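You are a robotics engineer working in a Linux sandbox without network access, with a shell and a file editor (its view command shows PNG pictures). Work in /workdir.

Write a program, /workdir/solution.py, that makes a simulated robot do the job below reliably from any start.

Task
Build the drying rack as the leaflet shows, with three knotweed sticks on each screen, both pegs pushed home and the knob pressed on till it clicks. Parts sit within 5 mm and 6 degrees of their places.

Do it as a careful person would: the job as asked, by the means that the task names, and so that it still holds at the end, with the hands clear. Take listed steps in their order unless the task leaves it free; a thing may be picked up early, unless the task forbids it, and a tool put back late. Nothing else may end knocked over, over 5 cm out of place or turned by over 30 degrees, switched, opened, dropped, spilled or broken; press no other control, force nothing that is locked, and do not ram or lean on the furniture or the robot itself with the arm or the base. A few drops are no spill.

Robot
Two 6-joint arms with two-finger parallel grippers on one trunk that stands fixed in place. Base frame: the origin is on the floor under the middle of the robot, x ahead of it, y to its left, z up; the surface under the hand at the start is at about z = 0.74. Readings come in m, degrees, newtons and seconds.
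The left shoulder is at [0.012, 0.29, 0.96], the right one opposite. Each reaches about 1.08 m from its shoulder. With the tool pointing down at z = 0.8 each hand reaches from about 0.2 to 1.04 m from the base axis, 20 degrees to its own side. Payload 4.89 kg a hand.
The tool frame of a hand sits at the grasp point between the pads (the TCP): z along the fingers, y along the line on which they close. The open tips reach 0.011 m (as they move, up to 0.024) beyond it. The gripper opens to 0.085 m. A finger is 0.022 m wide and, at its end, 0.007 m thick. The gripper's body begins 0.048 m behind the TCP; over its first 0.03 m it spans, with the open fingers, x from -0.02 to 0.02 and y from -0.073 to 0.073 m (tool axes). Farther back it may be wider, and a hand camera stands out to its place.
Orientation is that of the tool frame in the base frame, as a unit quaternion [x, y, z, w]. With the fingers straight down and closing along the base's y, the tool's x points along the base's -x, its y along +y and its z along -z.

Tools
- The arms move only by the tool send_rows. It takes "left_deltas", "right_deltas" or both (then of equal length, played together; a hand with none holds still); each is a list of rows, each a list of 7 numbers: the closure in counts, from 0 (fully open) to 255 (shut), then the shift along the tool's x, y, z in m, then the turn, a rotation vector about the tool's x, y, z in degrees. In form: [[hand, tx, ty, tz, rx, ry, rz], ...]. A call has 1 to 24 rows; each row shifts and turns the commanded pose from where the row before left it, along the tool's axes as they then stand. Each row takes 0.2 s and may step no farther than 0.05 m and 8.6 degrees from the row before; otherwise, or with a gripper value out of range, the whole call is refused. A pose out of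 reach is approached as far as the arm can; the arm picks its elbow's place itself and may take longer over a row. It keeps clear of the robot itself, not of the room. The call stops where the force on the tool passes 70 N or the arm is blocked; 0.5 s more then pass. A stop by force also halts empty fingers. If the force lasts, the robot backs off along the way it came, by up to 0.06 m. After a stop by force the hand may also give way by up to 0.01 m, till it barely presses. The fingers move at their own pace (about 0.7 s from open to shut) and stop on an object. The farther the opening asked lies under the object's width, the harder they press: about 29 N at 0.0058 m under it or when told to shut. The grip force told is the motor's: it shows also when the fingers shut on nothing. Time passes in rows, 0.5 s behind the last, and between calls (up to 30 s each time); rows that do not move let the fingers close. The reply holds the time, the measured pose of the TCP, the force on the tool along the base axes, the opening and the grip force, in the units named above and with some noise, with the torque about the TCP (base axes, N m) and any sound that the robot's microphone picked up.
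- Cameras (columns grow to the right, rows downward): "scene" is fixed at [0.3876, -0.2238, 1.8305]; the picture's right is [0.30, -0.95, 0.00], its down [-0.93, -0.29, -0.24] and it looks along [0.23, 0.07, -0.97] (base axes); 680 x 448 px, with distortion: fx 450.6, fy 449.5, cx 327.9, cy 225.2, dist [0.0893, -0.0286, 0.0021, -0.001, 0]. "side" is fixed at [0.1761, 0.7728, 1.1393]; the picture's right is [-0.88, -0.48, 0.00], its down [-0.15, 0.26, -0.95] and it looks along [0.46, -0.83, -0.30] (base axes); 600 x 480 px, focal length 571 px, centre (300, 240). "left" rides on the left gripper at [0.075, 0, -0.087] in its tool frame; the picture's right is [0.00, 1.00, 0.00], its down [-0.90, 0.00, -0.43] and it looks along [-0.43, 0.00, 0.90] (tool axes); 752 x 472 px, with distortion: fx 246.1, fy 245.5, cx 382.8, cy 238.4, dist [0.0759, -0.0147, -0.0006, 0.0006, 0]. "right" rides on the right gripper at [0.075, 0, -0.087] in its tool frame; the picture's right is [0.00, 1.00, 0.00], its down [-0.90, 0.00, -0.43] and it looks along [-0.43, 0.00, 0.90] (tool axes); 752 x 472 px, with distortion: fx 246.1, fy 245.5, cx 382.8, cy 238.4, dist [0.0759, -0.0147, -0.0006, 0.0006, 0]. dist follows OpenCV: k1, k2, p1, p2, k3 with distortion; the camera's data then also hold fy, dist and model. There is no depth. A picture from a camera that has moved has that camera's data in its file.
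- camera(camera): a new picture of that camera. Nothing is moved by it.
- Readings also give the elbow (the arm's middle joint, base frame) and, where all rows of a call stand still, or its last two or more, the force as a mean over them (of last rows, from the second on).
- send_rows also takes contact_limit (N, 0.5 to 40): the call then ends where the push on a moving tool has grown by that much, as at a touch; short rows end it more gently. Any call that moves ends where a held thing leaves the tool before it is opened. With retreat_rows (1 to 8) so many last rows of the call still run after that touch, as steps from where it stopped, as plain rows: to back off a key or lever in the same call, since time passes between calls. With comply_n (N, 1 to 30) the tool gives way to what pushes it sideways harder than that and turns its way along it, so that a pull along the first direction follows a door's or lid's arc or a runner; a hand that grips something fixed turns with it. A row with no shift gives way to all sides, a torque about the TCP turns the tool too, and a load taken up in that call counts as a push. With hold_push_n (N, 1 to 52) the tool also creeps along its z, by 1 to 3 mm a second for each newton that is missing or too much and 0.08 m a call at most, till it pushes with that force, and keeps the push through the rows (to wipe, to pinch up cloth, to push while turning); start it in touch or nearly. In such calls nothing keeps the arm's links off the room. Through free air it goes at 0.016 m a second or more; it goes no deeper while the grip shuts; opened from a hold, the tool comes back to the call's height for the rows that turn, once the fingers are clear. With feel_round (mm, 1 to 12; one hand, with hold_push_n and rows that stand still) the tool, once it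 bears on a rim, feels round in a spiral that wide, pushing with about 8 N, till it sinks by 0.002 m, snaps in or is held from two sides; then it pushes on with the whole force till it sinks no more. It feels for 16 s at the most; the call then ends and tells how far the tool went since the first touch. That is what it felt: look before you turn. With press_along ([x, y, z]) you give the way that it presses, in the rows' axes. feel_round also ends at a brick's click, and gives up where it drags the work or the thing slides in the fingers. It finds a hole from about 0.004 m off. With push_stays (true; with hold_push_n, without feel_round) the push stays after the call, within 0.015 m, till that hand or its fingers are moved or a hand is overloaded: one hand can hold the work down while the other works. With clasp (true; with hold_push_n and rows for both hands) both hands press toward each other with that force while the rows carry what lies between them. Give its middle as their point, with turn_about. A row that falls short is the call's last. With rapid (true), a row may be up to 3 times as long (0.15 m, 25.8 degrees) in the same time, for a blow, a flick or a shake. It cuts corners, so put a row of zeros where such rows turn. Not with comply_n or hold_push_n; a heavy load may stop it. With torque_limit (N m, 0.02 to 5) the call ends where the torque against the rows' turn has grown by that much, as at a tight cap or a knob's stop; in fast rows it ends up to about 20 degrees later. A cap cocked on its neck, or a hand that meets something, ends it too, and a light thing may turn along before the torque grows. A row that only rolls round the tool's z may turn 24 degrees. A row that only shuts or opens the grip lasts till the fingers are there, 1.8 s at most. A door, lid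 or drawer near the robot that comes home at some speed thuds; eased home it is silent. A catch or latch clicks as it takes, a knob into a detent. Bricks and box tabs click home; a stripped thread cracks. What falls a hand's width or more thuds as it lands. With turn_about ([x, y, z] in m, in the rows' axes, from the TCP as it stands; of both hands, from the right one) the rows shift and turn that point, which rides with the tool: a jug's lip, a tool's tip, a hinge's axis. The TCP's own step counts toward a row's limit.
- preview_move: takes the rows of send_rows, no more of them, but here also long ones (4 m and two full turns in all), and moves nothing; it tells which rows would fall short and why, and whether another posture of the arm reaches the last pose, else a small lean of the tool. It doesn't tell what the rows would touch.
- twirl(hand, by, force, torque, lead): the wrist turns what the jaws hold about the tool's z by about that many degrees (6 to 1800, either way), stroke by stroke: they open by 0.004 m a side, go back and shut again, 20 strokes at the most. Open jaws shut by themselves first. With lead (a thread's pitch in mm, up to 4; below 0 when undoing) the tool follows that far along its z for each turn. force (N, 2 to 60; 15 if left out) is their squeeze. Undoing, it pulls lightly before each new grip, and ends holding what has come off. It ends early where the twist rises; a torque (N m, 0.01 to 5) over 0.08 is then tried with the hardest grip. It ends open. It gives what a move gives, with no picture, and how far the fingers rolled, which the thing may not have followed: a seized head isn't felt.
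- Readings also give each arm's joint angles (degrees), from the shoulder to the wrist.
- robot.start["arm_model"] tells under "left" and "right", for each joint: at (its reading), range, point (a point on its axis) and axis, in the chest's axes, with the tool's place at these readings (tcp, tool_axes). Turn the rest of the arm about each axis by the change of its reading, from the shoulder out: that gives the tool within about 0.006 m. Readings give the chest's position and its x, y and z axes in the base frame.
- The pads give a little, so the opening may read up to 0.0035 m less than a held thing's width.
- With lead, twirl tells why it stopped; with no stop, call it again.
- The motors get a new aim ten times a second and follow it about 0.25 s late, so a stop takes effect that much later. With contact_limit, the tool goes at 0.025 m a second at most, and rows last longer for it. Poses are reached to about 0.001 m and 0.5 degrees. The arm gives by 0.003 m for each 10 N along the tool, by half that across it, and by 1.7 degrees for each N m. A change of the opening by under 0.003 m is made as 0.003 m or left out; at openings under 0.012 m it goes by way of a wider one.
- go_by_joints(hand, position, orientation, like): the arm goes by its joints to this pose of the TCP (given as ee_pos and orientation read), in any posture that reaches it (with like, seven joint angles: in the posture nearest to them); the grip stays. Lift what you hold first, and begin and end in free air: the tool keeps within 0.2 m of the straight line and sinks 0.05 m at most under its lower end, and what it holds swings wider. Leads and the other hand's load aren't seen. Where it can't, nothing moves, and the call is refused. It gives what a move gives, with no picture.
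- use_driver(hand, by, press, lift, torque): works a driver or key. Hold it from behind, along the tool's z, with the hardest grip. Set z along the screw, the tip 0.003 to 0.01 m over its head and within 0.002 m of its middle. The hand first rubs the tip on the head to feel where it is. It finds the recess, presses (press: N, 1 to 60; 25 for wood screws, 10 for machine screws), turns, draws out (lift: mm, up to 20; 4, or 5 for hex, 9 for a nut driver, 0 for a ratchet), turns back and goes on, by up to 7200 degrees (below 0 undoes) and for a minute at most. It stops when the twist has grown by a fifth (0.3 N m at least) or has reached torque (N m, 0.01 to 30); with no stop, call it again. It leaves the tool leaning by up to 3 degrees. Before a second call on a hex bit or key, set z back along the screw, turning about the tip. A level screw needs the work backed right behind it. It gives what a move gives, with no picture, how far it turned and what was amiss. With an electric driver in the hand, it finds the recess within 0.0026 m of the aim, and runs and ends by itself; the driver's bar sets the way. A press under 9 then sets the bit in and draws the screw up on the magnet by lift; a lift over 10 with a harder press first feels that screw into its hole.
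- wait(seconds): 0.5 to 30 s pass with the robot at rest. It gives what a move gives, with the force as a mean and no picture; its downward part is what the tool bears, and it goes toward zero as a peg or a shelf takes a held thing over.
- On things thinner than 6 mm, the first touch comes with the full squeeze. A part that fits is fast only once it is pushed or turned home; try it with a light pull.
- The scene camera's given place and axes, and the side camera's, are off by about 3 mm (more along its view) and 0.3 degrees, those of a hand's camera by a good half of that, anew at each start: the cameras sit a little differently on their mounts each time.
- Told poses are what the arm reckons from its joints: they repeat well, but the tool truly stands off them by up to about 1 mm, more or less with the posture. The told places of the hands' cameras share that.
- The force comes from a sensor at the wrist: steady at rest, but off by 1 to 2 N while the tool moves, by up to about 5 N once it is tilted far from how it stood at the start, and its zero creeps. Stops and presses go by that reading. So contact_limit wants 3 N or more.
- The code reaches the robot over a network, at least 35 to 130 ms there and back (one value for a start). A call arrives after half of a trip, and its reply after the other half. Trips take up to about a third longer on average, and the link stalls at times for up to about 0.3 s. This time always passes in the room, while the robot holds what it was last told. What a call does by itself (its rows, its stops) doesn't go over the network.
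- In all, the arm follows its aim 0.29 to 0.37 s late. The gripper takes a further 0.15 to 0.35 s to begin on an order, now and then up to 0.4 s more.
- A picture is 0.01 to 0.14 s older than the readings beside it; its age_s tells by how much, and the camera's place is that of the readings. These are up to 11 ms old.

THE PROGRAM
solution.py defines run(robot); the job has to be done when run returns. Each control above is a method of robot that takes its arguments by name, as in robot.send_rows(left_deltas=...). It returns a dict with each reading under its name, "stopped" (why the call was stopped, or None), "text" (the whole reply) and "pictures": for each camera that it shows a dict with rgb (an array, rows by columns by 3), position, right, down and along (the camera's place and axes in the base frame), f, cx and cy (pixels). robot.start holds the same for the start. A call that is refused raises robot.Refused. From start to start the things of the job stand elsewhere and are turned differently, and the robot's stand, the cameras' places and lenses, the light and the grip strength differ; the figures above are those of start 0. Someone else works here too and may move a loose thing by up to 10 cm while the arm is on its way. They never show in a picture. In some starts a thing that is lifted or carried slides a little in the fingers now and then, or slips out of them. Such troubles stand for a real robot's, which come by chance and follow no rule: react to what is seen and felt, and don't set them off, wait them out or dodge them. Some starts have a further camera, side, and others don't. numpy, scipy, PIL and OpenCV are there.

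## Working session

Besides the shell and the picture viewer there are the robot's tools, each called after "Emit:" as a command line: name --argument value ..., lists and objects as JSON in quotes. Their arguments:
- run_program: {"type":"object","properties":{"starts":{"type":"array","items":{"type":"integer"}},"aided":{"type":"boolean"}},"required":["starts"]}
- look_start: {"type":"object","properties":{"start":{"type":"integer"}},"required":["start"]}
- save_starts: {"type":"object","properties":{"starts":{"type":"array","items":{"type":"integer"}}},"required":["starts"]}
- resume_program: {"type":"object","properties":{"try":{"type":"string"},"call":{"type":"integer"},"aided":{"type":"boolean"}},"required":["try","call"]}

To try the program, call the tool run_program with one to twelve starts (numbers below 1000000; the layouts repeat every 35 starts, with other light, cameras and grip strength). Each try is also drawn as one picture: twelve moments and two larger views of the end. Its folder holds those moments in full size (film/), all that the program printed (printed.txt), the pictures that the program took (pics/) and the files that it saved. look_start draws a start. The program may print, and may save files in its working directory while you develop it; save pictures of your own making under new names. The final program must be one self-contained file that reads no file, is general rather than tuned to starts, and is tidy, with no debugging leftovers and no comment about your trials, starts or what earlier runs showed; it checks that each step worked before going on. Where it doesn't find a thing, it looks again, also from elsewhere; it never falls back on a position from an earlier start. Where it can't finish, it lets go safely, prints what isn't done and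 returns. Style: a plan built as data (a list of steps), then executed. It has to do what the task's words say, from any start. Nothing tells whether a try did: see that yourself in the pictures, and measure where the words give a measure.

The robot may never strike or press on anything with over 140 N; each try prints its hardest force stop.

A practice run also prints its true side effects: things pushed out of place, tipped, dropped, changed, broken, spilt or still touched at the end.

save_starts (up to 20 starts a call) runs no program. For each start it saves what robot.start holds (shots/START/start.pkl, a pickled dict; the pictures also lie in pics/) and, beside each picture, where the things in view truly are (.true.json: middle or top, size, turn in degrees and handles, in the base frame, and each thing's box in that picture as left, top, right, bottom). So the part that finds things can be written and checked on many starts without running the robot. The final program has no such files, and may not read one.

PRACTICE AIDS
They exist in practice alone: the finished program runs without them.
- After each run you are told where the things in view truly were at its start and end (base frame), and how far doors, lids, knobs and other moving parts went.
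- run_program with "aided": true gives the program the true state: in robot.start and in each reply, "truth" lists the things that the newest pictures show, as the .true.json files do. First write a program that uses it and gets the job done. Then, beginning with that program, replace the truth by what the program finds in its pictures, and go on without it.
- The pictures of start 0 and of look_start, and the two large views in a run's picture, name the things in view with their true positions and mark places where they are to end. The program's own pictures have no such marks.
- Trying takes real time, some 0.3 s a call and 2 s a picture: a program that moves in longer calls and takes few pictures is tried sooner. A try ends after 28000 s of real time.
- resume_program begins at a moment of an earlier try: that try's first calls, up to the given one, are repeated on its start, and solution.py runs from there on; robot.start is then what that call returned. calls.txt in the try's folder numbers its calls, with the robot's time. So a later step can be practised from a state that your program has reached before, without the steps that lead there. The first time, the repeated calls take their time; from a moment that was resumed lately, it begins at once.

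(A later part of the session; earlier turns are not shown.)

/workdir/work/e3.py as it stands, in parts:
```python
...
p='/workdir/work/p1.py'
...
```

Emit:
run_program --starts '[614,615,616,617,618,619,620,621,622,623,624,625]'

```text
start 614: the program ran to its end; ended at 772 s after 438 calls; force stops 0; side effects: none; picture: runs/039_start614/film.png
truly, at the start (base frame, m): drying rack base middle [0.764, -0.214, 0.756], turned -91.0 degrees; rack side middle [0.585, -0.594, 0.848], turned -90.0 degrees; rack side middle [0.735, -0.586, 0.848], turned 90.0 degrees; top rail middle [0.66, -0.515, 0.755], turned 0.0 degrees; peeled knotweed stick middle [0.479, -0.38, 0.748], turned -88.0 degrees; peeled knotweed stick middle [0.567, -0.405, 0.757], turned -90.0 degrees; peeled knotweed stick middle [0.598, -0.405, 0.757], turned -90.0 degrees; peeled knotweed stick middle [0.629, -0.405, 0.757], turned -90.0 degrees; peeled knotweed stick middle [0.66, -0.405, 0.757], turned -90.0 degrees; peeled knotweed stick middle [0.617, -0.284, 0.748], turned 19.0 degrees; peeled knotweed stick middle [0.722, -0.405, 0.757], turned -90.0 degrees; peeled knotweed stick middle [0.753, -0.405, 0.757], turned -90.0 degrees; peeled knotweed stick middle [0.841, -0.464, 0.754], turned -176.0 degrees; slatted screen middle [0.547, 0.011, 0.76], turned -166.0 degrees; slatted screen middle [0.719, 0.006, 0.76], turned -89.0 degrees; slatted screen middle [0.717, 0.159, 0.76], turned -89.0 degrees
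truly, at the end (base frame, m): drying rack base middle [0.764, -0.214, 0.756], turned -91.0 degrees; rack side middle [0.765, -0.152, 0.846], turned -91.0 degrees; rack side middle [0.763, -0.276, 0.846], turned 89.0 degrees; top rail middle [0.764, -0.214, 0.92], turned 89.0 degrees; peeled knotweed stick middle [0.73, -0.213, 0.8], turned -91.0 degrees; peeled knotweed stick middle [0.799, -0.215, 0.884], turned -90.0 degrees; peeled knotweed stick middle [0.765, -0.214, 0.884], turned -91.0 degrees; peeled knotweed stick middle [0.73, -0.213, 0.884], turned -91.0 degrees; peeled knotweed stick middle [0.798, -0.214, 0.842], turned -91.0 degrees; peeled knotweed stick middle [0.73, -0.214, 0.842], turned 89.0 degrees; peeled knotweed stick middle [0.799, -0.213, 0.8], turned -91.0 degrees; peeled knotweed stick middle [0.765, -0.214, 0.8], turned -91.0 degrees; peeled knotweed stick middle [0.764, -0.215, 0.842], turned -91.0 degrees; slatted screen middle [0.752, -0.213, 0.883], turned -91.0 degrees; slatted screen middle [0.753, -0.213, 0.799], turned -91.0 degrees; slatted screen middle [0.752, -0.213, 0.841], turned -91.0 degrees
The drying rack is built.

start 615: the program ran to its end; ended at 731 s after 421 calls; force stops 0; side effects: none; picture: runs/039_start615/film.png
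truly, at the start (base frame, m): drying rack base middle [0.674, -0.158, 0.756], turned -100.0 degrees; rack side middle [0.528, -0.547, 0.848], turned -91.0 degrees; rack side middle [0.679, -0.542, 0.848], turned 89.0 degrees; top rail middle [0.605, -0.47, 0.755], turned -1.0 degrees; peeled knotweed stick middle [0.432, -0.194, 0.748], turned -100.0 degrees; peeled knotweed stick middle [0.513, -0.358, 0.757], turned -91.0 degrees; peeled knotweed stick middle [0.544, -0.359, 0.757], turned -91.0 degrees; peeled knotweed stick middle [0.569, -0.23, 0.748], turned -87.0 degrees; peeled knotweed stick middle [0.494, -0.105, 0.748], turned -74.0 degrees; peeled knotweed stick middle [0.637, -0.36, 0.757], turned -91.0 degrees; peeled knotweed stick middle [0.668, -0.361, 0.757], turned -91.0 degrees; peeled knotweed stick middle [0.699, -0.361, 0.757], turned -91.0 degrees; peeled knotweed stick middle [0.778, -0.423, 0.754], turned 155.0 degrees; slatted screen middle [0.537, 0.049, 0.76], turned -89.0 degrees; slatted screen middle [0.684, 0.05, 0.76], turned -89.0 degrees; slatted screen middle [0.682, 0.203, 0.76], turned -89.0 degrees
truly, at the end (base frame, m): drying rack base middle [0.674, -0.158, 0.756], turned -100.0 degrees; rack side middle [0.685, -0.098, 0.846], turned -100.0 degrees; rack side middle [0.664, -0.219, 0.846], turned 80.0 degrees; top rail middle [0.675, -0.158, 0.92], turned 80.0 degrees; peeled knotweed stick middle [0.709, -0.165, 0.8], turned -100.0 degrees; peeled knotweed stick middle [0.674, -0.159, 0.842], turned -100.0 degrees; peeled knotweed stick middle [0.641, -0.152, 0.842], turned -100.0 degrees; peeled knotweed stick middle [0.709, -0.164, 0.884], turned -100.0 degrees; peeled knotweed stick middle [0.641, -0.152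, 0.8], turned -100.0 degrees; peeled knotweed stick middle [0.642, -0.152, 0.884], turned -100.0 degrees; peeled knotweed stick middle [0.674, -0.159, 0.884], turned -100.0 degrees; peeled knotweed stick middle [0.709, -0.164, 0.842], turned -100.0 degrees; peeled knotweed stick middle [0.674, -0.159, 0.8], turned 80.0 degrees; slatted screen middle [0.663, -0.156, 0.841], turned -100.0 degrees; slatted screen middle [0.663, -0.156, 0.799], turned -100.0 degrees; slatted screen middle [0.663, -0.156, 0.883], turned -100.0 degrees
The drying rack is built.

start 616: the program ran to its end; ended at 704 s after 412 calls; force stops 0; side effects: none; picture: runs/039_start616/film.png
truly, at the start (base frame, m): drying rack base middle [0.717, -0.177, 0.756], turned 177.0 degrees; rack side middle [0.585, -0.544, 0.848], turned -90.0 degrees; rack side middle [0.735, -0.536, 0.848], turned 90.0 degrees; top rail middle [0.702, -0.454, 0.755], turned 178.0 degrees; peeled knotweed stick middle [0.69, -0.605, 0.748], turned 6.0 degrees; peeled knotweed stick middle [0.566, -0.355, 0.757], turned -90.0 degrees; peeled knotweed stick middle [0.597, -0.355, 0.757], turned -90.0 degrees; peeled knotweed stick middle [0.628, -0.355, 0.757], turned -90.0 degrees; peeled knotweed stick middle [0.659, -0.355, 0.757], turned -90.0 degrees; peeled knotweed stick middle [0.69, -0.355, 0.757], turned -90.0 degrees; peeled knotweed stick middle [0.721, -0.355, 0.757], turned -90.0 degrees; peeled knotweed stick middle [0.832, -0.322, 0.748], turned 90.0 degrees; peeled knotweed stick middle [0.783, -0.355, 0.757], turned -90.0 degrees; slatted screen middle [0.585, 0.029, 0.76], turned -94.0 degrees; slatted screen middle [0.738, -0.005, 0.76], turned -89.0 degrees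; slatted screen middle [0.798, 0.173, 0.76], turned 174.0 degrees
truly, at the end (base frame, m): drying rack base middle [0.717, -0.177, 0.756], turned 177.0 degrees; rack side middle [0.655, -0.175, 0.846], turned -3.0 degrees; rack side middle [0.778, -0.181, 0.846], turned 177.0 degrees; top rail middle [0.717, -0.179, 0.92], turned 177.0 degrees; peeled knotweed stick middle [0.718, -0.144, 0.842], turned -3.0 degrees; peeled knotweed stick middle [0.714, -0.212, 0.884], turned 177.0 degrees; peeled knotweed stick middle [0.717, -0.178, 0.884], turned -3.0 degrees; peeled knotweed stick middle [0.714, -0.212, 0.842], turned -2.0 degrees; peeled knotweed stick middle [0.716, -0.177, 0.842], turned -3.0 degrees; peeled knotweed stick middle [0.716, -0.212, 0.8], turned 177.0 degrees; peeled knotweed stick middle [0.717, -0.178, 0.8], turned -3.0 degrees; peeled knotweed stick middle [0.717, -0.144, 0.884], turned -3.0 degrees; peeled knotweed stick middle [0.718, -0.144, 0.8], turned -3.0 degrees; slatted screen middle [0.718, -0.166, 0.883], turned 177.0 degrees; slatted screen middle [0.718, -0.166, 0.799], turned 177.0 degrees; slatted screen middle [0.717, -0.166, 0.841], turned 177.0 degrees
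The drying rack is built.

start 617: the program ran to its end; ended at 721 s after 422 calls; force stops 0; side effects: none; picture: runs/039_start617/film.png
truly, at the start (base frame, m): drying rack base middle [0.665, -0.088, 0.756], turned -14.0 degrees; rack side middle [0.526, -0.495, 0.848], turned -91.0 degrees; rack side middle [0.676, -0.49, 0.848], turned 89.0 degrees; top rail middle [0.602, -0.417, 0.755], turned -1.0 degrees; peeled knotweed stick middle [0.475, -0.048, 0.748], turned 144.0 degrees; peeled knotweed stick middle [0.5, -0.213, 0.748], turned 19.0 degrees; peeled knotweed stick middle [0.541, -0.307, 0.757], turned -91.0 degrees; peeled knotweed stick middle [0.572, -0.307, 0.757], turned -91.0 degrees; peeled knotweed stick middle [0.603, -0.307, 0.757], turned -91.0 degrees; peeled knotweed stick middle [0.634, -0.308, 0.757], turned -91.0 degrees; peeled knotweed stick middle [0.665, -0.308, 0.757], turned -91.0 degrees; peeled knotweed stick middle [0.696, -0.309, 0.757], turned -91.0 degrees; peeled knotweed stick middle [0.798, -0.316, 0.748], turned -86.0 degrees; slatted screen middle [0.506, 0.103, 0.76], turned 26.0 degrees; slatted screen middle [0.686, 0.081, 0.76], turned 88.0 degrees; slatted screen middle [0.68, 0.253, 0.76], turned -90.0 degrees
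truly, at the end (base frame, m): drying rack base middle [0.665, -0.088, 0.756], turned -14.0 degrees; rack side middle [0.605, -0.074, 0.846], turned -14.0 degrees; rack side middle [0.725, -0.103, 0.846], turned 166.0 degrees; top rail middle [0.665, -0.089, 0.92], turned -14.0 degrees; peeled knotweed stick middle [0.672, -0.056, 0.8], turned 167.0 degrees; peeled knotweed stick middle [0.673, -0.055, 0.842], turned -14.0 degrees; peeled knotweed stick middle [0.657, -0.121, 0.884], turned -13.0 degrees; peeled knotweed stick middle [0.665, -0.089, 0.884], turned -14.0 degrees; peeled knotweed stick middle [0.673, -0.056, 0.884], turned -14.0 degrees; peeled knotweed stick middle [0.657, -0.122, 0.842], turned -14.0 degrees; peeled knotweed stick middle [0.665, -0.087, 0.842], turned -14.0 degrees; peeled knotweed stick middle [0.656, -0.122, 0.8], turned -14.0 degrees; peeled knotweed stick middle [0.664, -0.089, 0.8], turned -14.0 degrees; slatted screen middle [0.667, -0.077, 0.883], turned 166.0 degrees; slatted screen middle [0.668, -0.077, 0.799], turned 166.0 degrees; slatted screen middle [0.668, -0.076, 0.841], turned 166.0 degrees
The drying rack is built.

start 618: the program ran to its end; ended at 830 s after 479 calls; force stops 0; side effects: none; picture: runs/039_start618/film.png
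truly, at the start (base frame, m): drying rack base middle [0.686, -0.097, 0.756], turned -89.0 degrees; rack side middle [0.535, -0.494, 0.848], turned -90.0 degrees; rack side middle [0.685, -0.486, 0.848], turned 90.0 degrees; top rail middle [0.61, -0.415, 0.755], turned 0.0 degrees; peeled knotweed stick middle [0.581, -0.581, 0.748], turned 129.0 degrees; peeled knotweed stick middle [0.516, -0.305, 0.757], turned -90.0 degrees; peeled knotweed stick middle [0.547, -0.305, 0.757], turned -90.0 degrees; peeled knotweed stick middle [0.578, -0.305, 0.757], turned -90.0 degrees; peeled knotweed stick middle [0.537, -0.211, 0.748], turned 8.0 degrees; peeled knotweed stick middle [0.64, -0.305, 0.757], turned -90.0 degrees; peeled knotweed stick middle [0.671, -0.305, 0.757], turned -90.0 degrees; peeled knotweed stick middle [0.781, -0.202, 0.748], turned 91.0 degrees; peeled knotweed stick middle [0.733, -0.305, 0.757], turned -90.0 degrees; slatted screen middle [0.546, 0.098, 0.76], turned -87.0 degrees; slatted screen middle [0.693, 0.106, 0.76], turned -87.0 degrees; slatted screen middle [0.685, 0.259, 0.76], turned -87.0 degrees
truly, at the end (base frame, m): drying rack base middle [0.686, -0.097, 0.756], turned -89.0 degrees; rack side middle [0.686, -0.035, 0.846], turned -89.0 degrees; rack side middle [0.688, -0.159, 0.846], turned 91.0 degrees; top rail middle [0.687, -0.098, 0.92], turned 91.0 degrees; peeled knotweed stick middle [0.72, -0.097, 0.842], turned 91.0 degrees; peeled knotweed stick middle [0.653, -0.097, 0.884], turned -89.0 degrees; peeled knotweed stick middle [0.687, -0.095, 0.884], turned -89.0 degrees; peeled knotweed stick middle [0.72, -0.097, 0.884], turned -89.0 degrees; peeled knotweed stick middle [0.686, -0.098, 0.842], turned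 91.0 degrees; peeled knotweed stick middle [0.653, -0.098, 0.842], turned -89.0 degrees; peeled knotweed stick middle [0.654, -0.097, 0.8], turned -89.0 degrees; peeled knotweed stick middle [0.721, -0.097, 0.8], turned 91.0 degrees; peeled knotweed stick middle [0.687, -0.097, 0.8], turned -89.0 degrees; slatted screen middle [0.675, -0.097, 0.841], turned -89.0 degrees; slatted screen middle [0.675, -0.097, 0.799], turned -89.0 degrees; slatted screen middle [0.675, -0.097, 0.883], turned -89.0 degrees
fit the rail: the rail is not in its place
The drying rack is built.

start 619: the program ran to its end; ended at 755 s after 416 calls; force stops 0; side effects: none; picture: runs/039_start619/film.png
truly, at the start (base frame, m): drying rack base middle [0.731, -0.156, 0.756], turned -88.0 degrees; rack side middle [0.585, -0.544, 0.848], turned -90.0 degrees; rack side middle [0.735, -0.536, 0.848], turned 90.0 degrees; top rail middle [0.66, -0.465, 0.755], turned 0.0 degrees; peeled knotweed stick middle [0.49, -0.296, 0.748], turned 92.0 degrees; peeled knotweed stick middle [0.566, -0.355, 0.757], turned -90.0 degrees; peeled knotweed stick middle [0.597, -0.355, 0.757], turned -90.0 degrees; peeled knotweed stick middle [0.628, -0.355, 0.757], turned -90.0 degrees; peeled knotweed stick middle [0.659, -0.355, 0.757], turned -90.0 degrees; peeled knotweed stick middle [0.69, -0.355, 0.757], turned -90.0 degrees; peeled knotweed stick middle [0.598, -0.23, 0.748], turned -96.0 degrees; peeled knotweed stick middle [0.832, -0.397, 0.748], turned -101.0 degrees; peeled knotweed stick middle [0.783, -0.355, 0.757], turned -90.0 degrees; slatted screen middle [0.562, 0.008, 0.76], turned 109.0 degrees; slatted screen middle [0.734, 0.045, 0.76], turned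 -90.0 degrees; slatted screen middle [0.769, 0.203, 0.76], turned 89.0 degrees
truly, at the end (base frame, m): drying rack base middle [0.731, -0.156, 0.756], turned -88.0 degrees; rack side middle [0.73, -0.094, 0.846], turned -89.0 degrees; rack side middle [0.733, -0.217, 0.846], turned 91.0 degrees; top rail middle [0.732, -0.156, 0.92], turned 92.0 degrees; peeled knotweed stick middle [0.766, -0.156, 0.8], turned 91.0 degrees; peeled knotweed stick middle [0.733, -0.156, 0.884], turned -88.0 degrees; peeled knotweed stick middle [0.766, -0.154, 0.884], turned -89.0 degrees; peeled knotweed stick middle [0.698, -0.157, 0.884], turned -88.0 degrees; peeled knotweed stick middle [0.766, -0.155, 0.842], turned -89.0 degrees; peeled knotweed stick middle [0.698, -0.156, 0.842], turned -89.0 degrees; peeled knotweed stick middle [0.698, -0.156, 0.8], turned -89.0 degrees; peeled knotweed stick middle [0.733, -0.156, 0.8], turned -88.0 degrees; peeled knotweed stick middle [0.732, -0.155, 0.842], turned -89.0 degrees; slatted screen middle [0.72, -0.156, 0.841], turned -89.0 degrees; slatted screen middle [0.72, -0.156, 0.799], turned -88.0 degrees; slatted screen middle [0.72, -0.156, 0.883], turned -88.0 degrees
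The drying rack is built.

start 620: the program ran to its end; ended at 818 s after 459 calls; force stops 0; side effects: none; picture: runs/039_start620/film.png
truly, at the start (base frame, m): drying rack base middle [0.734, -0.097, 0.756], turned -3.0 degrees; rack side middle [0.585, -0.494, 0.848], turned -90.0 degrees; rack side middle [0.735, -0.486, 0.848], turned 90.0 degrees; top rail middle [0.66, -0.415, 0.755], turned 0.0 degrees; peeled knotweed stick middle [0.535, -0.305, 0.757], turned -90.0 degrees; peeled knotweed stick middle [0.601, -0.195, 0.748], turned 0.0 degrees; peeled knotweed stick middle [0.597, -0.305, 0.757], turned -90.0 degrees; peeled knotweed stick middle [0.628, -0.305, 0.757], turned -90.0 degrees; peeled knotweed stick middle [0.659, -0.305, 0.757], turned -90.0 degrees; peeled knotweed stick middle [0.69, -0.305, 0.757], turned -90.0 degrees; peeled knotweed stick middle [0.721, -0.305, 0.757], turned -90.0 degrees; peeled knotweed stick middle [0.752, -0.305, 0.757], turned -90.0 degrees; peeled knotweed stick middle [0.863, -0.358, 0.748], turned 90.0 degrees; slatted screen middle [0.552, 0.112, 0.76], turned -81.0 degrees; slatted screen middle [0.726, 0.081, 0.76], turned 9.0 degrees; slatted screen middle [0.73, 0.253, 0.76], turned -90.0 degrees
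truly, at the end (base frame, m): drying rack base middle [0.734, -0.097, 0.756], turned -3.0 degrees; rack side middle [0.672, -0.094, 0.846], turned -3.0 degrees; rack side middle [0.795, -0.101, 0.846], turned 176.0 degrees; top rail middle [0.734, -0.098, 0.92], turned -3.0 degrees; peeled knotweed stick middle [0.734, -0.098, 0.8], turned 177.0 degrees; peeled knotweed stick middle [0.736, -0.064, 0.8], turned -3.0 degrees; peeled knotweed stick middle [0.736, -0.063, 0.842], turned -3.0 degrees; peeled knotweed stick middle [0.736, -0.098, 0.884], turned -3.0 degrees; peeled knotweed stick middle [0.736, -0.064, 0.884], turned -3.0 degrees; peeled knotweed stick middle [0.732, -0.131, 0.842], turned -3.0 degrees; peeled knotweed stick middle [0.734, -0.098, 0.842], turned -3.0 degrees; peeled knotweed stick middle [0.731, -0.133, 0.8], turned -3.0 degrees; peeled knotweed stick middle [0.733, -0.131, 0.884], turned 176.0 degrees; slatted screen middle [0.735, -0.086, 0.799], turned 177.0 degrees; slatted screen middle [0.735, -0.085, 0.883], turned 177.0 degrees; slatted screen middle [0.735, -0.085, 0.841], turned 177.0 degrees
The drying rack is built.

start 621: the program ran to its end; ended at 814 s after 476 calls; force stops 0; side effects: none; picture: runs/039_start621/film.png
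truly, at the start (base frame, m): drying rack base middle [0.591, -0.21, 0.756], turned -93.0 degrees; rack side middle [0.416, -0.603, 0.848], turned -90.0 degrees; rack side middle [0.566, -0.596, 0.848], turned 90.0 degrees; top rail middle [0.492, -0.524, 0.755], turned 0.0 degrees; peeled knotweed stick middle [0.351, -0.159, 0.748], turned 56.0 degrees; peeled knotweed stick middle [0.398, -0.414, 0.757], turned -90.0 degrees; peeled knotweed stick middle [0.429, -0.414, 0.757], turned -90.0 degrees; peeled knotweed stick middle [0.46, -0.414, 0.757], turned -90.0 degrees; peeled knotweed stick middle [0.416, -0.319, 0.748], turned 3.0 degrees; peeled knotweed stick middle [0.458, -0.284, 0.748], turned -179.0 degrees; peeled knotweed stick middle [0.553, -0.415, 0.757], turned -90.0 degrees; peeled knotweed stick middle [0.584, -0.415, 0.757], turned -90.0 degrees; peeled knotweed stick middle [0.704, -0.449, 0.748], turned 87.0 degrees; slatted screen middle [0.403, -0.007, 0.76], turned -75.0 degrees; slatted screen middle [0.58, 0.0, 0.76], turned -90.0 degrees; slatted screen middle [0.58, 0.153, 0.76], turned -90.0 degrees
truly, at the end (base frame, m): drying rack base middle [0.592, -0.21, 0.756], turned -94.0 degrees; rack side middle [0.588, -0.271, 0.846], turned 86.0 degrees; rack side middle [0.596, -0.148, 0.846], turned -94.0 degrees; top rail middle [0.593, -0.21, 0.92], turned 87.0 degrees; peeled knotweed stick middle [0.593, -0.209, 0.842], turned 86.0 degrees; peeled knotweed stick middle [0.626, -0.212, 0.884], turned -94.0 degrees; peeled knotweed stick middle [0.592, -0.21, 0.884], turned -94.0 degrees; peeled knotweed stick middle [0.558, -0.207, 0.8], turned -94.0 degrees; peeled knotweed stick middle [0.558, -0.208, 0.842], turned 86.0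 degrees; peeled knotweed stick middle [0.592, -0.21, 0.8], turned 86.0 degrees; peeled knotweed stick middle [0.559, -0.209, 0.884], turned -94.0 degrees; peeled knotweed stick middle [0.627, -0.213, 0.842], turned -94.0 degrees; peeled knotweed stick middle [0.627, -0.211, 0.8], turned 86.0 degrees; slatted screen middle [0.58, -0.209, 0.841], turned -94.0 degrees; slatted screen middle [0.58, -0.209, 0.799], turned -94.0 degrees; slatted screen middle [0.58, -0.209, 0.883], turned -94.0 degrees
The drying rack is built.

start 622: the program ran to its end; ended at 846 s after 489 calls; force stops 0; side effects: none; picture: runs/039_start622/film.png
truly, at the start (base frame, m): drying rack base middle [0.755, -0.105, 0.756], turned -92.0 degrees; rack side middle [0.578, -0.501, 0.848], turned -90.0 degrees; rack side middle [0.728, -0.494, 0.848], turned 90.0 degrees; top rail middle [0.653, -0.423, 0.755], turned 0.0 degrees; peeled knotweed stick middle [0.529, -0.312, 0.757], turned -90.0 degrees; peeled knotweed stick middle [0.56, -0.312, 0.757], turned -90.0 degrees; peeled knotweed stick middle [0.591, -0.312, 0.757], turned -90.0 degrees; peeled knotweed stick middle [0.622, -0.312, 0.757], turned -90.0 degrees; peeled knotweed stick middle [0.832, -0.276, 0.748], turned 87.0 degrees; peeled knotweed stick middle [0.702, -0.258, 0.757], turned -174.0 degrees; peeled knotweed stick middle [0.85, -0.377, 0.753], turned 15.0 degrees; peeled knotweed stick middle [0.619, -0.182, 0.748], turned -149.0 degrees; peeled knotweed stick middle [0.777, -0.313, 0.757], turned -90.0 degrees; slatted screen middle [0.572, 0.045, 0.76], turned 13.0 degrees; slatted screen middle [0.736, 0.101, 0.76], turned -90.0 degrees; slatted screen middle [0.735, 0.254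, 0.76], turned -90.0 degrees
truly, at the end (base frame, m): drying rack base middle [0.755, -0.105, 0.756], turned -92.0 degrees; rack side middle [0.758, -0.043, 0.846], turned -92.0 degrees; rack side middle [0.753, -0.167, 0.846], turned 88.0 degrees; top rail middle [0.756, -0.105, 0.92], turned 88.0 degrees; peeled knotweed stick middle [0.722, -0.104, 0.842], turned -92.0 degrees; peeled knotweed stick middle [0.789, -0.107, 0.884], turned -92.0 degrees; peeled knotweed stick middle [0.755, -0.106, 0.884], turned -92.0 degrees; peeled knotweed stick middle [0.789, -0.107, 0.8], turned -92.0 degrees; peeled knotweed stick middle [0.756, -0.105, 0.8], turned 88.0 degrees; peeled knotweed stick middle [0.721, -0.103, 0.884], turned -92.0 degrees; peeled knotweed stick middle [0.756, -0.106, 0.842], turned 88.0 degrees; peeled knotweed stick middle [0.79, -0.106, 0.842], turned -92.0 degrees; peeled knotweed stick middle [0.722, -0.103, 0.8], turned -92.0 degrees; slatted screen middle [0.743, -0.104, 0.883], turned -92.0 degrees; slatted screen middle [0.743, -0.105, 0.799], turned -92.0 degrees; slatted screen middle [0.743, -0.104, 0.841], turned -92.0 degrees
fit the middle stick of the middle screen: the stick is not in its place
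fit the first peg: the peg is not where it was
fit the first peg: the fingers have no room at the peg
The drying rack is built.

start 623: the program ran to its end; ended at 788 s after 464 calls; force stops 0; side effects: none; picture: runs/039_start623/film.png
truly, at the start (base frame, m): drying rack base middle [0.635, -0.11, 0.756], turned -90.0 degrees; rack side middle [0.485, -0.494, 0.848], turned -90.0 degrees; rack side middle [0.635, -0.486, 0.848], turned 90.0 degrees; top rail middle [0.519, -0.429, 0.755], turned 2.0 degrees; peeled knotweed stick middle [0.635, -0.56, 0.748], turned -19.0 degrees; peeled knotweed stick middle [0.466, -0.305, 0.757], turned -90.0 degrees; peeled knotweed stick middle [0.497, -0.305, 0.757], turned -90.0 degrees; peeled knotweed stick middle [0.528, -0.305, 0.757], turned -90.0 degrees; peeled knotweed stick middle [0.559, -0.305, 0.757], turned -90.0 degrees; peeled knotweed stick middle [0.727, -0.294, 0.748], turned -99.0 degrees; peeled knotweed stick middle [0.508, -0.205, 0.748], turned 16.0 degrees; peeled knotweed stick middle [0.652, -0.305, 0.757], turned -90.0 degrees; peeled knotweed stick middle [0.728, -0.394, 0.754], turned -159.0 degrees; slatted screen middle [0.45, 0.033, 0.76], turned 69.0 degrees; slatted screen middle [0.67, 0.076, 0.76], turned -3.0 degrees; slatted screen middle [0.626, 0.235, 0.76], turned -91.0 degrees
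truly, at the end (base frame, m): drying rack base middle [0.635, -0.11, 0.756], turned -90.0 degrees; rack side middle [0.636, -0.048, 0.846], turned -90.0 degrees; rack side middle [0.636, -0.172, 0.846], turned 90.0 degrees; top rail middle [0.635, -0.11, 0.92], turned 90.0 degrees; peeled knotweed stick middle [0.636, -0.11, 0.884], turned 90.0 degrees; peeled knotweed stick middle [0.635, -0.109, 0.842], turned -90.0 degrees; peeled knotweed stick middle [0.602, -0.109, 0.842], turned -90.0 degrees; peeled knotweed stick middle [0.602, -0.109, 0.884], turned -90.0 degrees; peeled knotweed stick middle [0.669, -0.11, 0.842], turned -90.0 degrees; peeled knotweed stick middle [0.669, -0.109, 0.884], turned -90.0 degrees; peeled knotweed stick middle [0.603, -0.109, 0.8], turned 90.0 degrees; peeled knotweed stick middle [0.67, -0.109, 0.8], turned -90.0 degrees; peeled knotweed stick middle [0.636, -0.11, 0.8], turned -90.0 degrees; slatted screen middle [0.624, -0.109, 0.883], turned -90.0 degrees; slatted screen middle [0.624, -0.11, 0.841], turned -90.0 degrees; slatted screen middle [0.624, -0.11, 0.799], turned -90.0 degrees
The drying rack is built.

start 624: the program ran to its end; ended at 839 s after 486 calls; force stops 0; side effects: none; picture: runs/039_start624/film.png
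truly, at the start (base frame, m): drying rack base middle [0.685, -0.11, 0.756], turned -90.0 degrees; rack side middle [0.52, -0.505, 0.848], turned -92.0 degrees; rack side middle [0.67, -0.502, 0.848], turned 88.0 degrees; top rail middle [0.597, -0.428, 0.755], turned -2.0 degrees; peeled knotweed stick middle [0.476, -0.315, 0.757], turned -92.0 degrees; peeled knotweed stick middle [0.507, -0.316, 0.757], turned -92.0 degrees; peeled knotweed stick middle [0.538, -0.317, 0.757], turned -92.0 degrees; peeled knotweed stick middle [0.569, -0.318, 0.757], turned -92.0 degrees; peeled knotweed stick middle [0.546, -0.187, 0.748], turned -43.0 degrees; peeled knotweed stick middle [0.747, -0.347, 0.757], turned 94.0 degrees; peeled knotweed stick middle [0.662, -0.32, 0.757], turned -92.0 degrees; peeled knotweed stick middle [0.802, -0.1, 0.748], turned -86.0 degrees; peeled knotweed stick middle [0.496, -0.105, 0.748], turned 11.0 degrees; slatted screen middle [0.509, 0.078, 0.76], turned 76.0 degrees; slatted screen middle [0.684, 0.11, 0.76], turned -89.0 degrees; slatted screen middle [0.682, 0.263, 0.76], turned -89.0 degrees
truly, at the end (base frame, m): drying rack base middle [0.685, -0.11, 0.756], turned -90.0 degrees; rack side middle [0.686, -0.048, 0.846], turned -90.0 degrees; rack side middle [0.686, -0.172, 0.846], turned 90.0 degrees; top rail middle [0.686, -0.109, 0.92], turned 90.0 degrees; peeled knotweed stick middle [0.72, -0.109, 0.842], turned -90.0 degrees; peeled knotweed stick middle [0.686, -0.109, 0.884], turned -90.0 degrees; peeled knotweed stick middle [0.652, -0.111, 0.884], turned -90.0 degrees; peeled knotweed stick middle [0.685, -0.11, 0.842], turned -90.0 degrees; peeled knotweed stick middle [0.653, -0.11, 0.8], turned -90.0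 degrees; peeled knotweed stick middle [0.72, -0.11, 0.884], turned 90.0 degrees; peeled knotweed stick middle [0.652, -0.111, 0.842], turned -90.0 degrees; peeled knotweed stick middle [0.72, -0.11, 0.8], turned -90.0 degrees; peeled knotweed stick middle [0.686, -0.11, 0.8], turned -90.0 degrees; slatted screen middle [0.674, -0.109, 0.841], turned -90.0 degrees; slatted screen middle [0.674, -0.109, 0.799], turned -90.0 degrees; slatted screen middle [0.674, -0.11, 0.883], turned -90.0 degrees
fit the middle stick of the middle screen: the fingers have no room at the stick
fit the back stick of the top screen: the fingers have no room at the stick
fit the back stick of the top screen: the fingers have no room at the stick
fit the back stick of the top screen: the fingers have no room at the stick
fit the back stick of the top screen: the fingers have no room at the stick
The drying rack is built.

start 625: the program ran to its end; ended at 734 s after 423 calls; force stops 0; side effects: none; picture: runs/039_start625/film.png
truly, at the start (base frame, m): drying rack base middle [0.735, -0.06, 0.756], turned -90.0 degrees; rack side middle [0.585, -0.444, 0.848], turned -90.0 degrees; rack side middle [0.735, -0.436, 0.848], turned 90.0 degrees; top rail middle [0.66, -0.365, 0.755], turned 0.0 degrees; peeled knotweed stick middle [0.554, -0.15, 0.753], turned -64.0 degrees; peeled knotweed stick middle [0.566, -0.255, 0.757], turned -90.0 degrees; peeled knotweed stick middle [0.597, -0.255, 0.757], turned -90.0 degrees; peeled knotweed stick middle [0.628, -0.255, 0.757], turned -90.0 degrees; peeled knotweed stick middle [0.659, -0.255, 0.757], turned -90.0 degrees; peeled knotweed stick middle [0.838, -0.15, 0.748], turned -91.0 degrees; peeled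 knotweed stick middle [0.863, -0.334, 0.748], turned -94.0 degrees; peeled knotweed stick middle [0.864, 0.018, 0.748], turned 87.0 degrees; peeled knotweed stick middle [0.783, -0.255, 0.757], turned -90.0 degrees; slatted screen middle [0.553, 0.135, 0.76], turned 134.0 degrees; slatted screen middle [0.734, 0.148, 0.76], turned -90.0 degrees; slatted screen middle [0.735, 0.301, 0.76], turned -90.0 degrees
truly, at the end (base frame, m): drying rack base middle [0.735, -0.06, 0.756], turned -90.0 degrees; rack side middle [0.736, 0.002, 0.846], turned -90.0 degrees; rack side middle [0.736, -0.121, 0.846], turned 90.0 degrees; top rail middle [0.736, -0.06, 0.92], turned 90.0 degrees; peeled knotweed stick middle [0.703, -0.059, 0.8], turned -90.0 degrees; peeled knotweed stick middle [0.735, -0.06, 0.884], turned -90.0 degrees; peeled knotweed stick middle [0.77, -0.059, 0.884], turned -90.0 degrees; peeled knotweed stick middle [0.701, -0.06, 0.884], turned -90.0 degrees; peeled knotweed stick middle [0.702, -0.059, 0.842], turned -90.0 degrees; peeled knotweed stick middle [0.736, -0.06, 0.842], turned -90.0 degrees; peeled knotweed stick middle [0.771, -0.059, 0.8], turned -90.0 degrees; peeled knotweed stick middle [0.77, -0.06, 0.842], turned 90.0 degrees; peeled knotweed stick middle [0.736, -0.06, 0.8], turned 90.0 degrees; slatted screen middle [0.723, -0.06, 0.883], turned -90.0 degrees; slatted screen middle [0.724, -0.06, 0.799], turned -90.0 degrees; slatted screen middle [0.724, -0.059, 0.841], turned -90.0 degrees
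The drying rack is built.
```

```bash
cd /workdir; grep -B14 -A8 "SETBACK" runs/039_start618/log.txt | grep -v "pic\|refit" | cut -c1-170; echo; grep "check fit the middle stick of the middle\|SETBACK\|choice\|relay" runs/039_start622/log.txt | sed -n '12,32p' | cut -c1-150; echo; grep -B4 "SETBACK" runs/039_start624/log.txt | grep "located\|settled\|SETBACK" | cut -c1-170;  grep "choice\|relay\|SETBACK" runs/039_start624/log.txt | tail -16| cut -c1-150; grep -h "pinched\|snap" runs/039*/log.txt | cut -d']' -f2 | tr '\n' ' ' | cut -c1-900
```

```text
[323] rack e0.44 c0.00 n215 at [687.1, -96.3, 772.5] h-89.2 d[-0.7, 0.1, 0.5] r[0.1, 0.0, 0.5]
[323] check fit the rail True [-9.7 -0.   3.  -2.8 -3.6 -4. ]
[325]   mv r 9  t 559.9 [652.7, -36.6, 1020.9] err [0.2, -0.1, -0.3] 0.15 F [-0.9, -0.8, -2.6] w 54.8 M [-0.17, -0.2, 0.12] 
[326] rack e0.51 c0.00 n206 at [686.5, -96.9, 772.3] h-89.0 d[-0.6, -0.6, 0.3] r[0.0, 0.0, 0.1]
[326] check fit the rail False [ 0.2  0.3  2.4  0.7  0.9 -3.1]
[326] SETBACK fit the rail the rail is not in its place
[326] STEP fit the rail cpu 110 real 1103
[328]   mv r 24  t 566.3 [437.3, -667.7, 1100.2] err [-0.3, 0.4, 1.8] 0.2 F [0.3, 0.3, 0.3] w 54.8 M [-0.02, 0.09, 0.03] 
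[329]   mv r 3  t 567.5 [359.6, -700.5, 1099.7] err [-0.4, -0.5, -0.3] 0.16 F [0.7, 0.1, -0.2] w 54.8 M [0.03, 0.15, 0.02] 
[331]   mv l 15  t 571.3 [509.8, 399.9, 1110.1] err [-0.2, -0.1, 0.1] 0.26 F [0.8, -0.4, -0.3] w 20.0 M [0.06, 0.12, 0.01] 
[332]   mv l 1  t 573.2 [509.7, 400.0, 1110.1] err [-0.2, 0.0, 0.1] 0.11 F [0.8, -0.3, -0.2] w 85.2 M [0.05, 0.14, 0.03] 
[335]   mv l 9  t 575.8 [809.6, 399.3, 1109.7] err [-0.4, -0.7, -0.3] 0.11 F [1.0, -0.2, 0.0] w 85.2 M [0.04, 0.16, 0.03] 

[206] SETBACK fit the middle stick of the middle screen the stick is not in its place
[206] choice right wanted 1.4 rank 0 0 0 spin 0 opening 20 seat 0
[225] check fit the middle stick of the middle screen True [ 1.4  0.7 -0.4  0.  -0.4  0.1]
[225] choice right wanted 1.4 rank 0 0 0 spin 1 opening 30 seat 2
[244] choice left wanted 1.4 rank 0 90 -30 spin 0 opening 32 seat 0
[268] choice right wanted 1.4 rank 0 0 0 spin 1 opening 24 seat 12
[290] choice right wanted 0.3 rank 0 0 0 spin 1 opening 20 seat 0
[309] choice right wanted 1.4 rank 0 0 0 spin 1 opening 30 seat 2
[328] choice right wanted 1.4 rank 0 0 0 spin 1 opening 60 seat 0
[347] choice left wanted 1.4 rank 0 180 10 spin 0 opening 28 seat 0
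[354] SETBACK fit the first peg the peg is not where it was
[382] choice right wanted 0.3 rank 0 180 10 spin 0 opening 28 seat 0
[386] SETBACK fit the first peg the fingers have no room at the peg
[386] choice left wanted 0.3 rank 20 180 10 spin 0 opening 20 seat 0
[417] choice left wanted 1.4 rank 34 180 -25 spin 0 opening 28 seat 0
[452] choice right wanted 1.4 rank 3 0 -82 spin 1 opening 43.6 seat 2

[189] located e0.65 c0.92 n121 at [746.7, -347.6, 756.7] h94.3 d[2.7, 0.3, -1.5] r[0.3, -0.0, 0.9]
[189] settled e0.00 c0.00 n0 at [746.5, -346.6, 756.1] h92.9 d[-0.2, 0.9, -0.6] r[2.0, 23.0, -0.9]
[189] SETBACK fit the middle stick of the middle screen the fingers have no room at the stick
[306] located e0.64 c0.90 n125 at [746.6, -346.2, 756.9] h92.5 d[0.1, 0.4, 0.8] r[-1.5, -0.1, -0.4]
[306] settled e0.00 c0.00 n0 at [746.3, -346.6, 756.6] h92.9 d[-0.3, -0.4, -0.4] r[-2.1, 33.2, 0.9]
[306] SETBACK fit the back stick of the top screen the fingers have no room at the stick
[312] located e0.65 c0.91 n122 at [746.4, -346.1, 756.2] h93.7 d[0.1, -1.7, -0.3] r[-1.0, -0.1, 0.2]
[312] settled e0.00 c0.00 n0 at [746.4, -345.8, 756.2] h92.8 d[0.0, 0.4, -0.0] r[0.8, 23.0, -0.1]
[312] SETBACK fit the back stick of the top screen the fingers have no room at the stick
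[315] located e0.64 c0.90 n125 at [746.6, -346.3, 757.1] h92.7 d[0.2, -0.5, 0.9] r[-1.6, -0.1, -0.2]
[315] settled e0.00 c0.00 n0 at [746.2, -346.7, 756.6] h93.0 d[-0.4, -0.5, -0.5] r[-2.1, 33.2, 0.8]
[315] SETBACK fit the back stick of the top screen the fingers have no room at the stick
[352] located e0.67 c0.93 n240 at [746.0, -346.5, 754.0] h93.5 d[-0.3, 0.1, -2.3] r[-0.8, -0.3, 0.4]
[352] settled e0.00 c0.00 n0 at [746.6, -346.9, 756.1] h93.0 d[0.6, -0.4, 2.1] r[0.6, 33.6, 0.4]
[352] SETBACK fit the back stick of the top screen the fingers have no room at the stick
[255] choice right wanted 0.3 rank 0 0 0 spin 1 opening 20 seat 12
[277] choice left wanted 1.4 rank 0 0 0 spin 0 opening 30 seat 1
[300] choice right wanted 0.3 rank 5 0 15 spin 4 opening 20 seat 5
[306] SETBACK fit the back stick of the top screen the fingers have no room at the stick
[309] choice right wanted 1.4 rank 0 0 0 spin 0 opening 20 seat 3
[312] SETBACK fit the back stick of the top screen the fingers have no room at the stick
[312] choice right wanted 0.3 rank 5 0 15 spin 4 opening 20 seat 5
[315] SETBACK fit the back stick of the top screen the fingers have no room at the stick
[345] choice right wanted 0.3 rank 1 0 0 spin 3 opening 30 seat 0
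[345] relay stick [0.69  0.146]
[352] SETBACK fit the back stick of the top screen the fingers have no room at the stick
[352] choice right wanted 0.3 rank 13 0 15 spin 5 opening 24 seat 2
[371] choice right wanted 1.4 rank 0 0 0 spin 1 opening 60 seat 0
[390] choice left wanted 1.4 rank 0 180 10 spin 0 opening 28 seat 0
[420] choice right wanted 0.3 rank 0 180 10 spin 0 opening 20 seat 0
[451] choice left wanted 1.4 rank 4 0 -68 spin 1 opening 43.6 seat 0
 pinched 25.9  pinched 25.9    TEXT heard: snap  pinched 26.0  pinched 26.0    TEXT heard: snap  pinched 25.9  pinched 25.9    TEXT heard: snap  pinched 26.1  pinched 26.1    TEXT heard: snap  pinched 26.0  pinched 26.0    TEXT heard: snap  pinched 26.1  pinched 26.1    TEXT heard: snap  pinched 26.0  pinched 26.0    TEXT heard: snap  pinched 26.1  pinched 26.1    TEXT heard: snap  pinched 26.0  pinched 26.0    TEXT heard: snap  pinched 25.9  pinched 25.9    TEXT heard: snap  pinched 25.9  pinched 25.9    TEXT heard: snap  pinched 26.0  pinched 26.0    TEXT heard: snap 
```

```bash
cd /workdir && cat > work/ends.py <<'E'
import sys,glob,json,cv2,numpy as np
ims=[]
for run in sorted(glob.glob(f'/workdir/runs/{sys.argv[1]}_*')):
    f=sorted((p for p in glob.glob(run+'/pics/*.png') if 'left' in p or 'right' in p),key=lambda p:int(p.split('/')[-1].split('_')[0]))[-1]
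    im=cv2.imread(f); r,g,b=(im[...,k].astype(float) for k in (2,1,0))
    m=((r>1.9*g)&(r>1.9*b)&(r>70)).astype(np.uint8); n,lab,st,cen=cv2.connectedComponentsWithStats(m)
    c=cen[1+np.argmax(st[1:,4])] if n>1 else (376,236)
    t=cv2.warpAffine(im,np.array([[1.15,0,200-1.15*c[0]],[0,1.15,150-1.15*c[1]]]),(400,300),flags=cv2.INTER_CUBIC)
    cv2.putText(t,run.split('start')[-1],(3,16),0,0.6,(0,255,255),2); ims.append(t)
ims+=[0*ims[0]]*(-len(ims)%4)
cv2.imwrite('/workdir/work/m.png',np.vstack([np.hstack(ims[i:i+4]) for i in range(0,len(ims),4)]))
E
python work/ends.py 039
```

```text
(no output)
```

View /workdir/work/m.png

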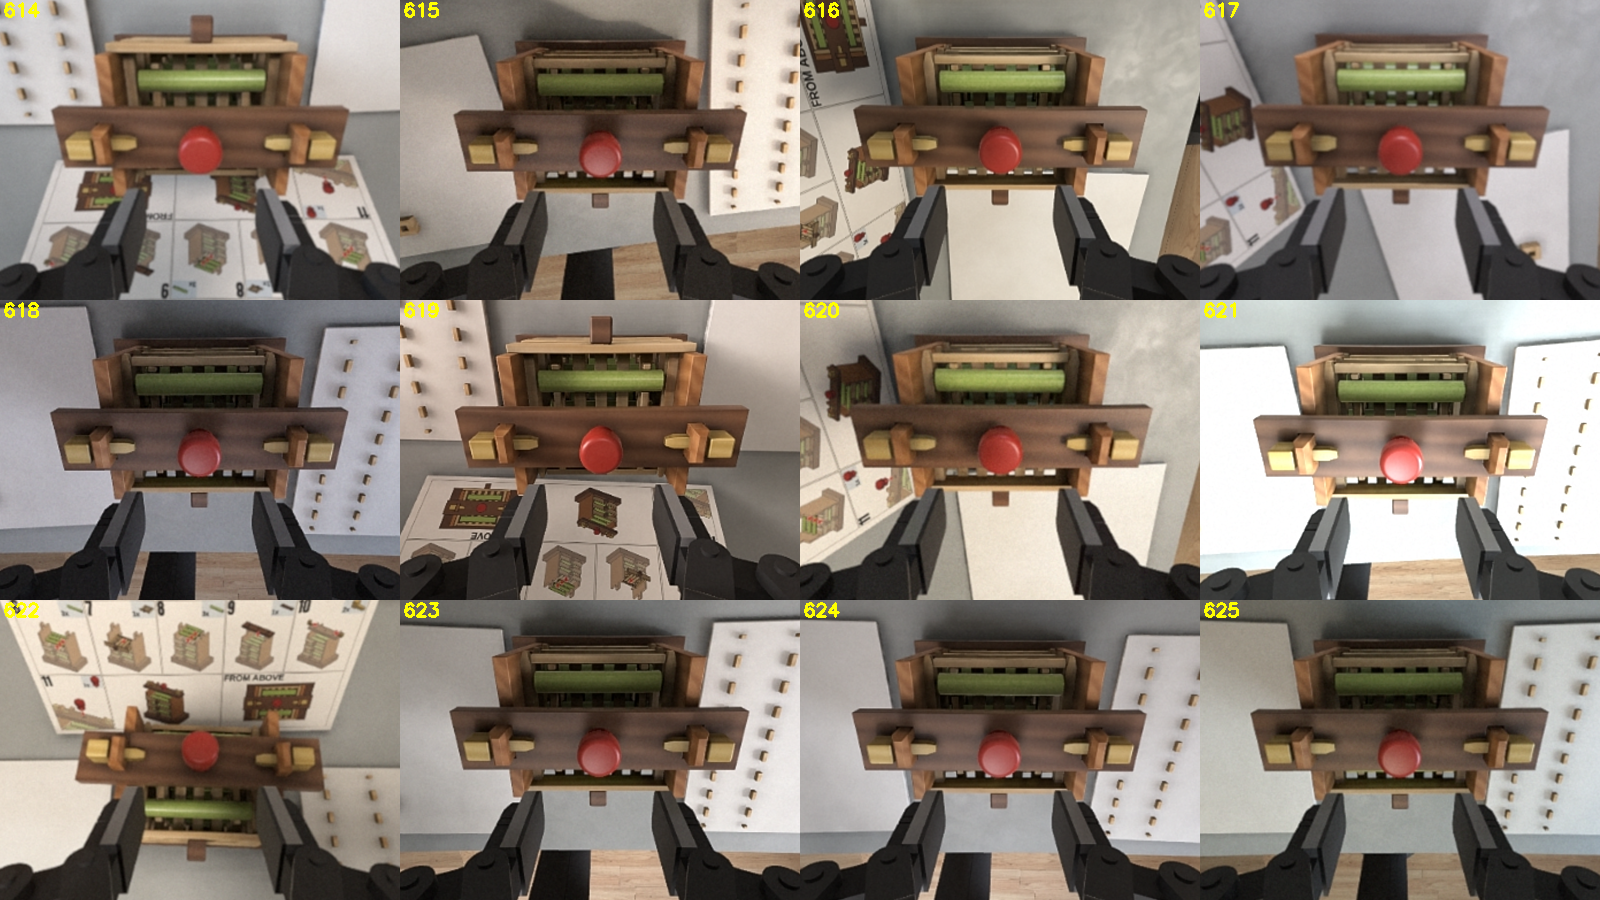

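```bash
cd /workdir && sed -n '/^def resting/,$p' src/a_geo.py; sed -n '/^def settled/,$p' src/d_find.py; grep -h "settled" runs/039*/log.txt runs/035*/log.txt | python -c "
import sys,re
n=0
for l in sys.stdin:
    r=[float(x) for x in re.findall(r'r\[(.*)\]',l)[0].split(',')]; n+=1
    if max(map(abs,r[:2]))>9: print(l.strip()[:150])
print(n)"; sed -n '/^\[20[0-6]\]/p' runs/039_start622/log.txt | grep "check\|load\|seated"; grep "^\[19[0-9]\]" runs/039_start622/log.txt | grep "load\|seated\|refit"
```

```text
def resting(shape, T, others, level=True):
    """The pose after a shape has sunk and tipped onto what lies under it; what it barely overlaps does not count.

    If it is `level` already, it tips only on uneven ground.
    """
    points, centroid = apply(T, shape.skeleton[::1 + len(shape.skeleton) // 400]), apply(T, shape.centroid)
    down, head_start = np.broadcast_to(-Z, points.shape), 0.012
    drops = np.max([first_hits(points + head_start * Z + 2 * MM * aside, down, others) for aside in (X, -X, Y, -Y)], 0)
    drops = np.minimum(drops - head_start, 0.3)
    steepest = 0 if level and np.ptp(points[:, 2] - drops) < MM else 0.4
    levers = (points - centroid)[:, :2]
    rise, *slopes = linprog([1, *[MM] * 4], -np.c_[np.ones(len(points)), levers, -levers], drops,
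                            bounds=[(None, None), *[(0, steepest)] * 4]).x
    along_x, along_y = np.subtract(slopes[:2], slopes[2:])
    return pose(centroid + rise * Z) @ turn((along_y, -along_x, 0), np.degrees(1)) @ pose(-centroid) @ T
def settled(kind, free, views, others):
    """The same thing at rest on what lies under it, unless the freely fitted pose suits the pictures clearly better."""
    shape = kind.shape
    rest, lie = max(((rest, lie) for rest in kind.rests for lie in rest.poses), key=lambda pair: pair[1][2, :3] @ free.T[2, :3])
    upright = Rotation.align_vectors([Z], [free.T[:3, :3] @ lie[2, :3]])[0].as_matrix() @ free.T[:3, :3]
    middle = apply(free.T, shape.middle)
    sight = middle - views[0].eye

    def as_seen(T):
        """The pose with the turn and the height of T that lies on the line of sight."""
        moved = middle + sight * (apply(T, shape.middle)[2] - middle[2]) / min(sight[2], -0.02)
        return pose(moved - T[:3, :3] @ shape.middle, T[:3, :3])

    flat = pose(apply(lie, shape.middle) - upright @ shape.middle, upright)
    guesses = [shift(z=-4.5) @ flat, shift(z=4.5) @ flat] + [free.T] * bool(apart(flat, free.T)[1] > 6)
    starts, results = [], []
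    for T in [flat] if rest.fixed else guesses:
        for _ in () if rest.fixed else range(2):
            T = resting(shape, as_seen(T), others, apart(flat, T)[1] < 0.5)
        if all(max(apart(T, earlier)) > 0.7 for earlier in starts):
            starts.append(T)
            results.append(fit([(shape, as_seen(T))], views, others, (1.5, 1.5, 0.3, 0.3, 0.3, 1.5), cue=kind.cue))
    best = max(results, key=lambda result: result.edges)
    sunk = any(gap(shape, free.T, other, T) < -2 * MM for other, T in others if other is TABLE or other in MATS)
    return Fit(best.T, best.edges, best.count, free.colour) if sunk or best.edges > free.edges - 0.05 else free
[386] settled e0.00 c0.00 n0 at [593.1, 329.0, 751.5] h-4.5 d[-0.8, 0.1, 0.4] r[-46.8, 1.3, -1.6]
[189] settled e0.00 c0.00 n0 at [746.5, -346.6, 756.1] h92.9 d[-0.2, 0.9, -0.6] r[2.0, 23.0, -0.9]
[306] settled e0.00 c0.00 n0 at [746.3, -346.6, 756.6] h92.9 d[-0.3, -0.4, -0.4] r[-2.1, 33.2, 0.9]
[309] settled e0.00 c0.00 n0 at [746.3, -344.4, 756.5] h93.5 d[-0.0, 0.8, -0.4] r[4.8, -56.0, -0.9]
[312] settled e0.00 c0.00 n0 at [746.4, -345.8, 756.2] h92.8 d[0.0, 0.4, -0.0] r[0.8, 23.0, -0.1]
[315] settled e0.00 c0.00 n0 at [746.2, -346.7, 756.6] h93.0 d[-0.4, -0.5, -0.5] r[-2.1, 33.2, 0.8]
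[345] settled e0.00 c0.00 n0 at [745.8, -349.1, 756.6] h93.8 d[-0.1, 0.0, 0.3] r[6.0, -78.6, 0.1]
[349] settled e0.00 c0.00 n0 at [746.3, -346.6, 756.4] h93.1 d[0.2, 0.3, 0.8] r[1.3, 12.6, -0.4]
[352] settled e0.00 c0.00 n0 at [746.6, -346.9, 756.1] h93.0 d[0.6, -0.4, 2.1] r[0.6, 33.6, 0.4]
[399] settled e0.00 c0.00 n0 at [800.1, -408.7, 747.7] h105.4 d[-0.5, -1.7, 1.6] r[-8.8, 34.7, 0.1]
[405] settled e0.00 c0.00 n0 at [799.7, -406.1, 747.7] h105.8 d[-0.0, 0.2, 0.1] r[4.1, -10.8, 0.1]
883
[202] check fit the middle stick of the middle screen True [ 2.2  0.  -0.8 -0.  -0.7 -0.1]
[206] check fit the middle stick of the middle screen True [ 4.2  1.1  2.4 -0.1 -2.3  1. ]
[191] refit stick e0.56 c0.94 n94 at [852.6, -377.4, 797.7] h-165.2 d[0.9, 0.2, -0.4] r[-0.8, 3.1, -0.2]
[191] refit stick e0.57 c0.93 n94 at [851.7, -377.5, 799.1] h-165.2 d[-0.1, 0.1, 1.0] r[-1.1, 4.0, -0.2]
[191] refit stick e0.56 c0.92 n92 at [850.6, -377.7, 800.9] h-165.3 d[-1.2, -0.1, 2.8] r[-1.3, 5.0, -0.3]
[191] load [-0.9 -0.  -0.4  0.  -3.2  0.1] 0.56
[195] refit stick e0.50 c0.95 n94 at [755.8, -103.9, 940.0] h-92.4 d[0.0, 0.1, 0.0] r[-0.2, 0.0, -0.1]
[195] refit stick e0.50 c0.95 n93 at [755.8, -104.5, 940.7] h-92.4 d[0.0, -0.4, 0.8] r[-0.7, 0.0, -0.1]
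[195] refit stick e0.50 c0.95 n93 at [755.8, -105.1, 941.5] h-92.4 d[-0.0, -1.0, 1.6] r[-1.1, 0.0, -0.1]
[195] load [-0.1  0.   0.   0.  -0.2 -0.1] 0.5
[195] refit middle screen e0.53 c0.62 n534 at [755.5, -104.6, 829.3] h-92.3 d[-0.2, 0.4, 0.0] r[-0.0, -0.0, 0.1]
[197] refit stick e0.00 c0.00 n0 at [755.8, -104.2, 862.4] h-92.4 d[0.0, 0.0, 0.0] r[0.0, 0.0, -0.0]
[197] refit stick e0.00 c0.00 n0 at [755.8, -104.2, 862.4] h-92.4 d[0.0, 0.0, 0.0] r[0.0, 0.0, -0.0]
[197] refit stick e0.00 c0.00 n0 at [755.8, -104.2, 862.4] h-92.4 d[0.0, 0.0, 0.0] r[0.0, 0.0, -0.0]
[197] refit middle screen e0.67 c0.40 n60 at [755.3, -105.0, 829.2] h-92.5 d[-0.3, 0.1, -0.1] r[0.0, -0.0, -0.1]
[199] seated [-0.  -0.1 -0.6 -1.5 -0.6 -2.2]
```

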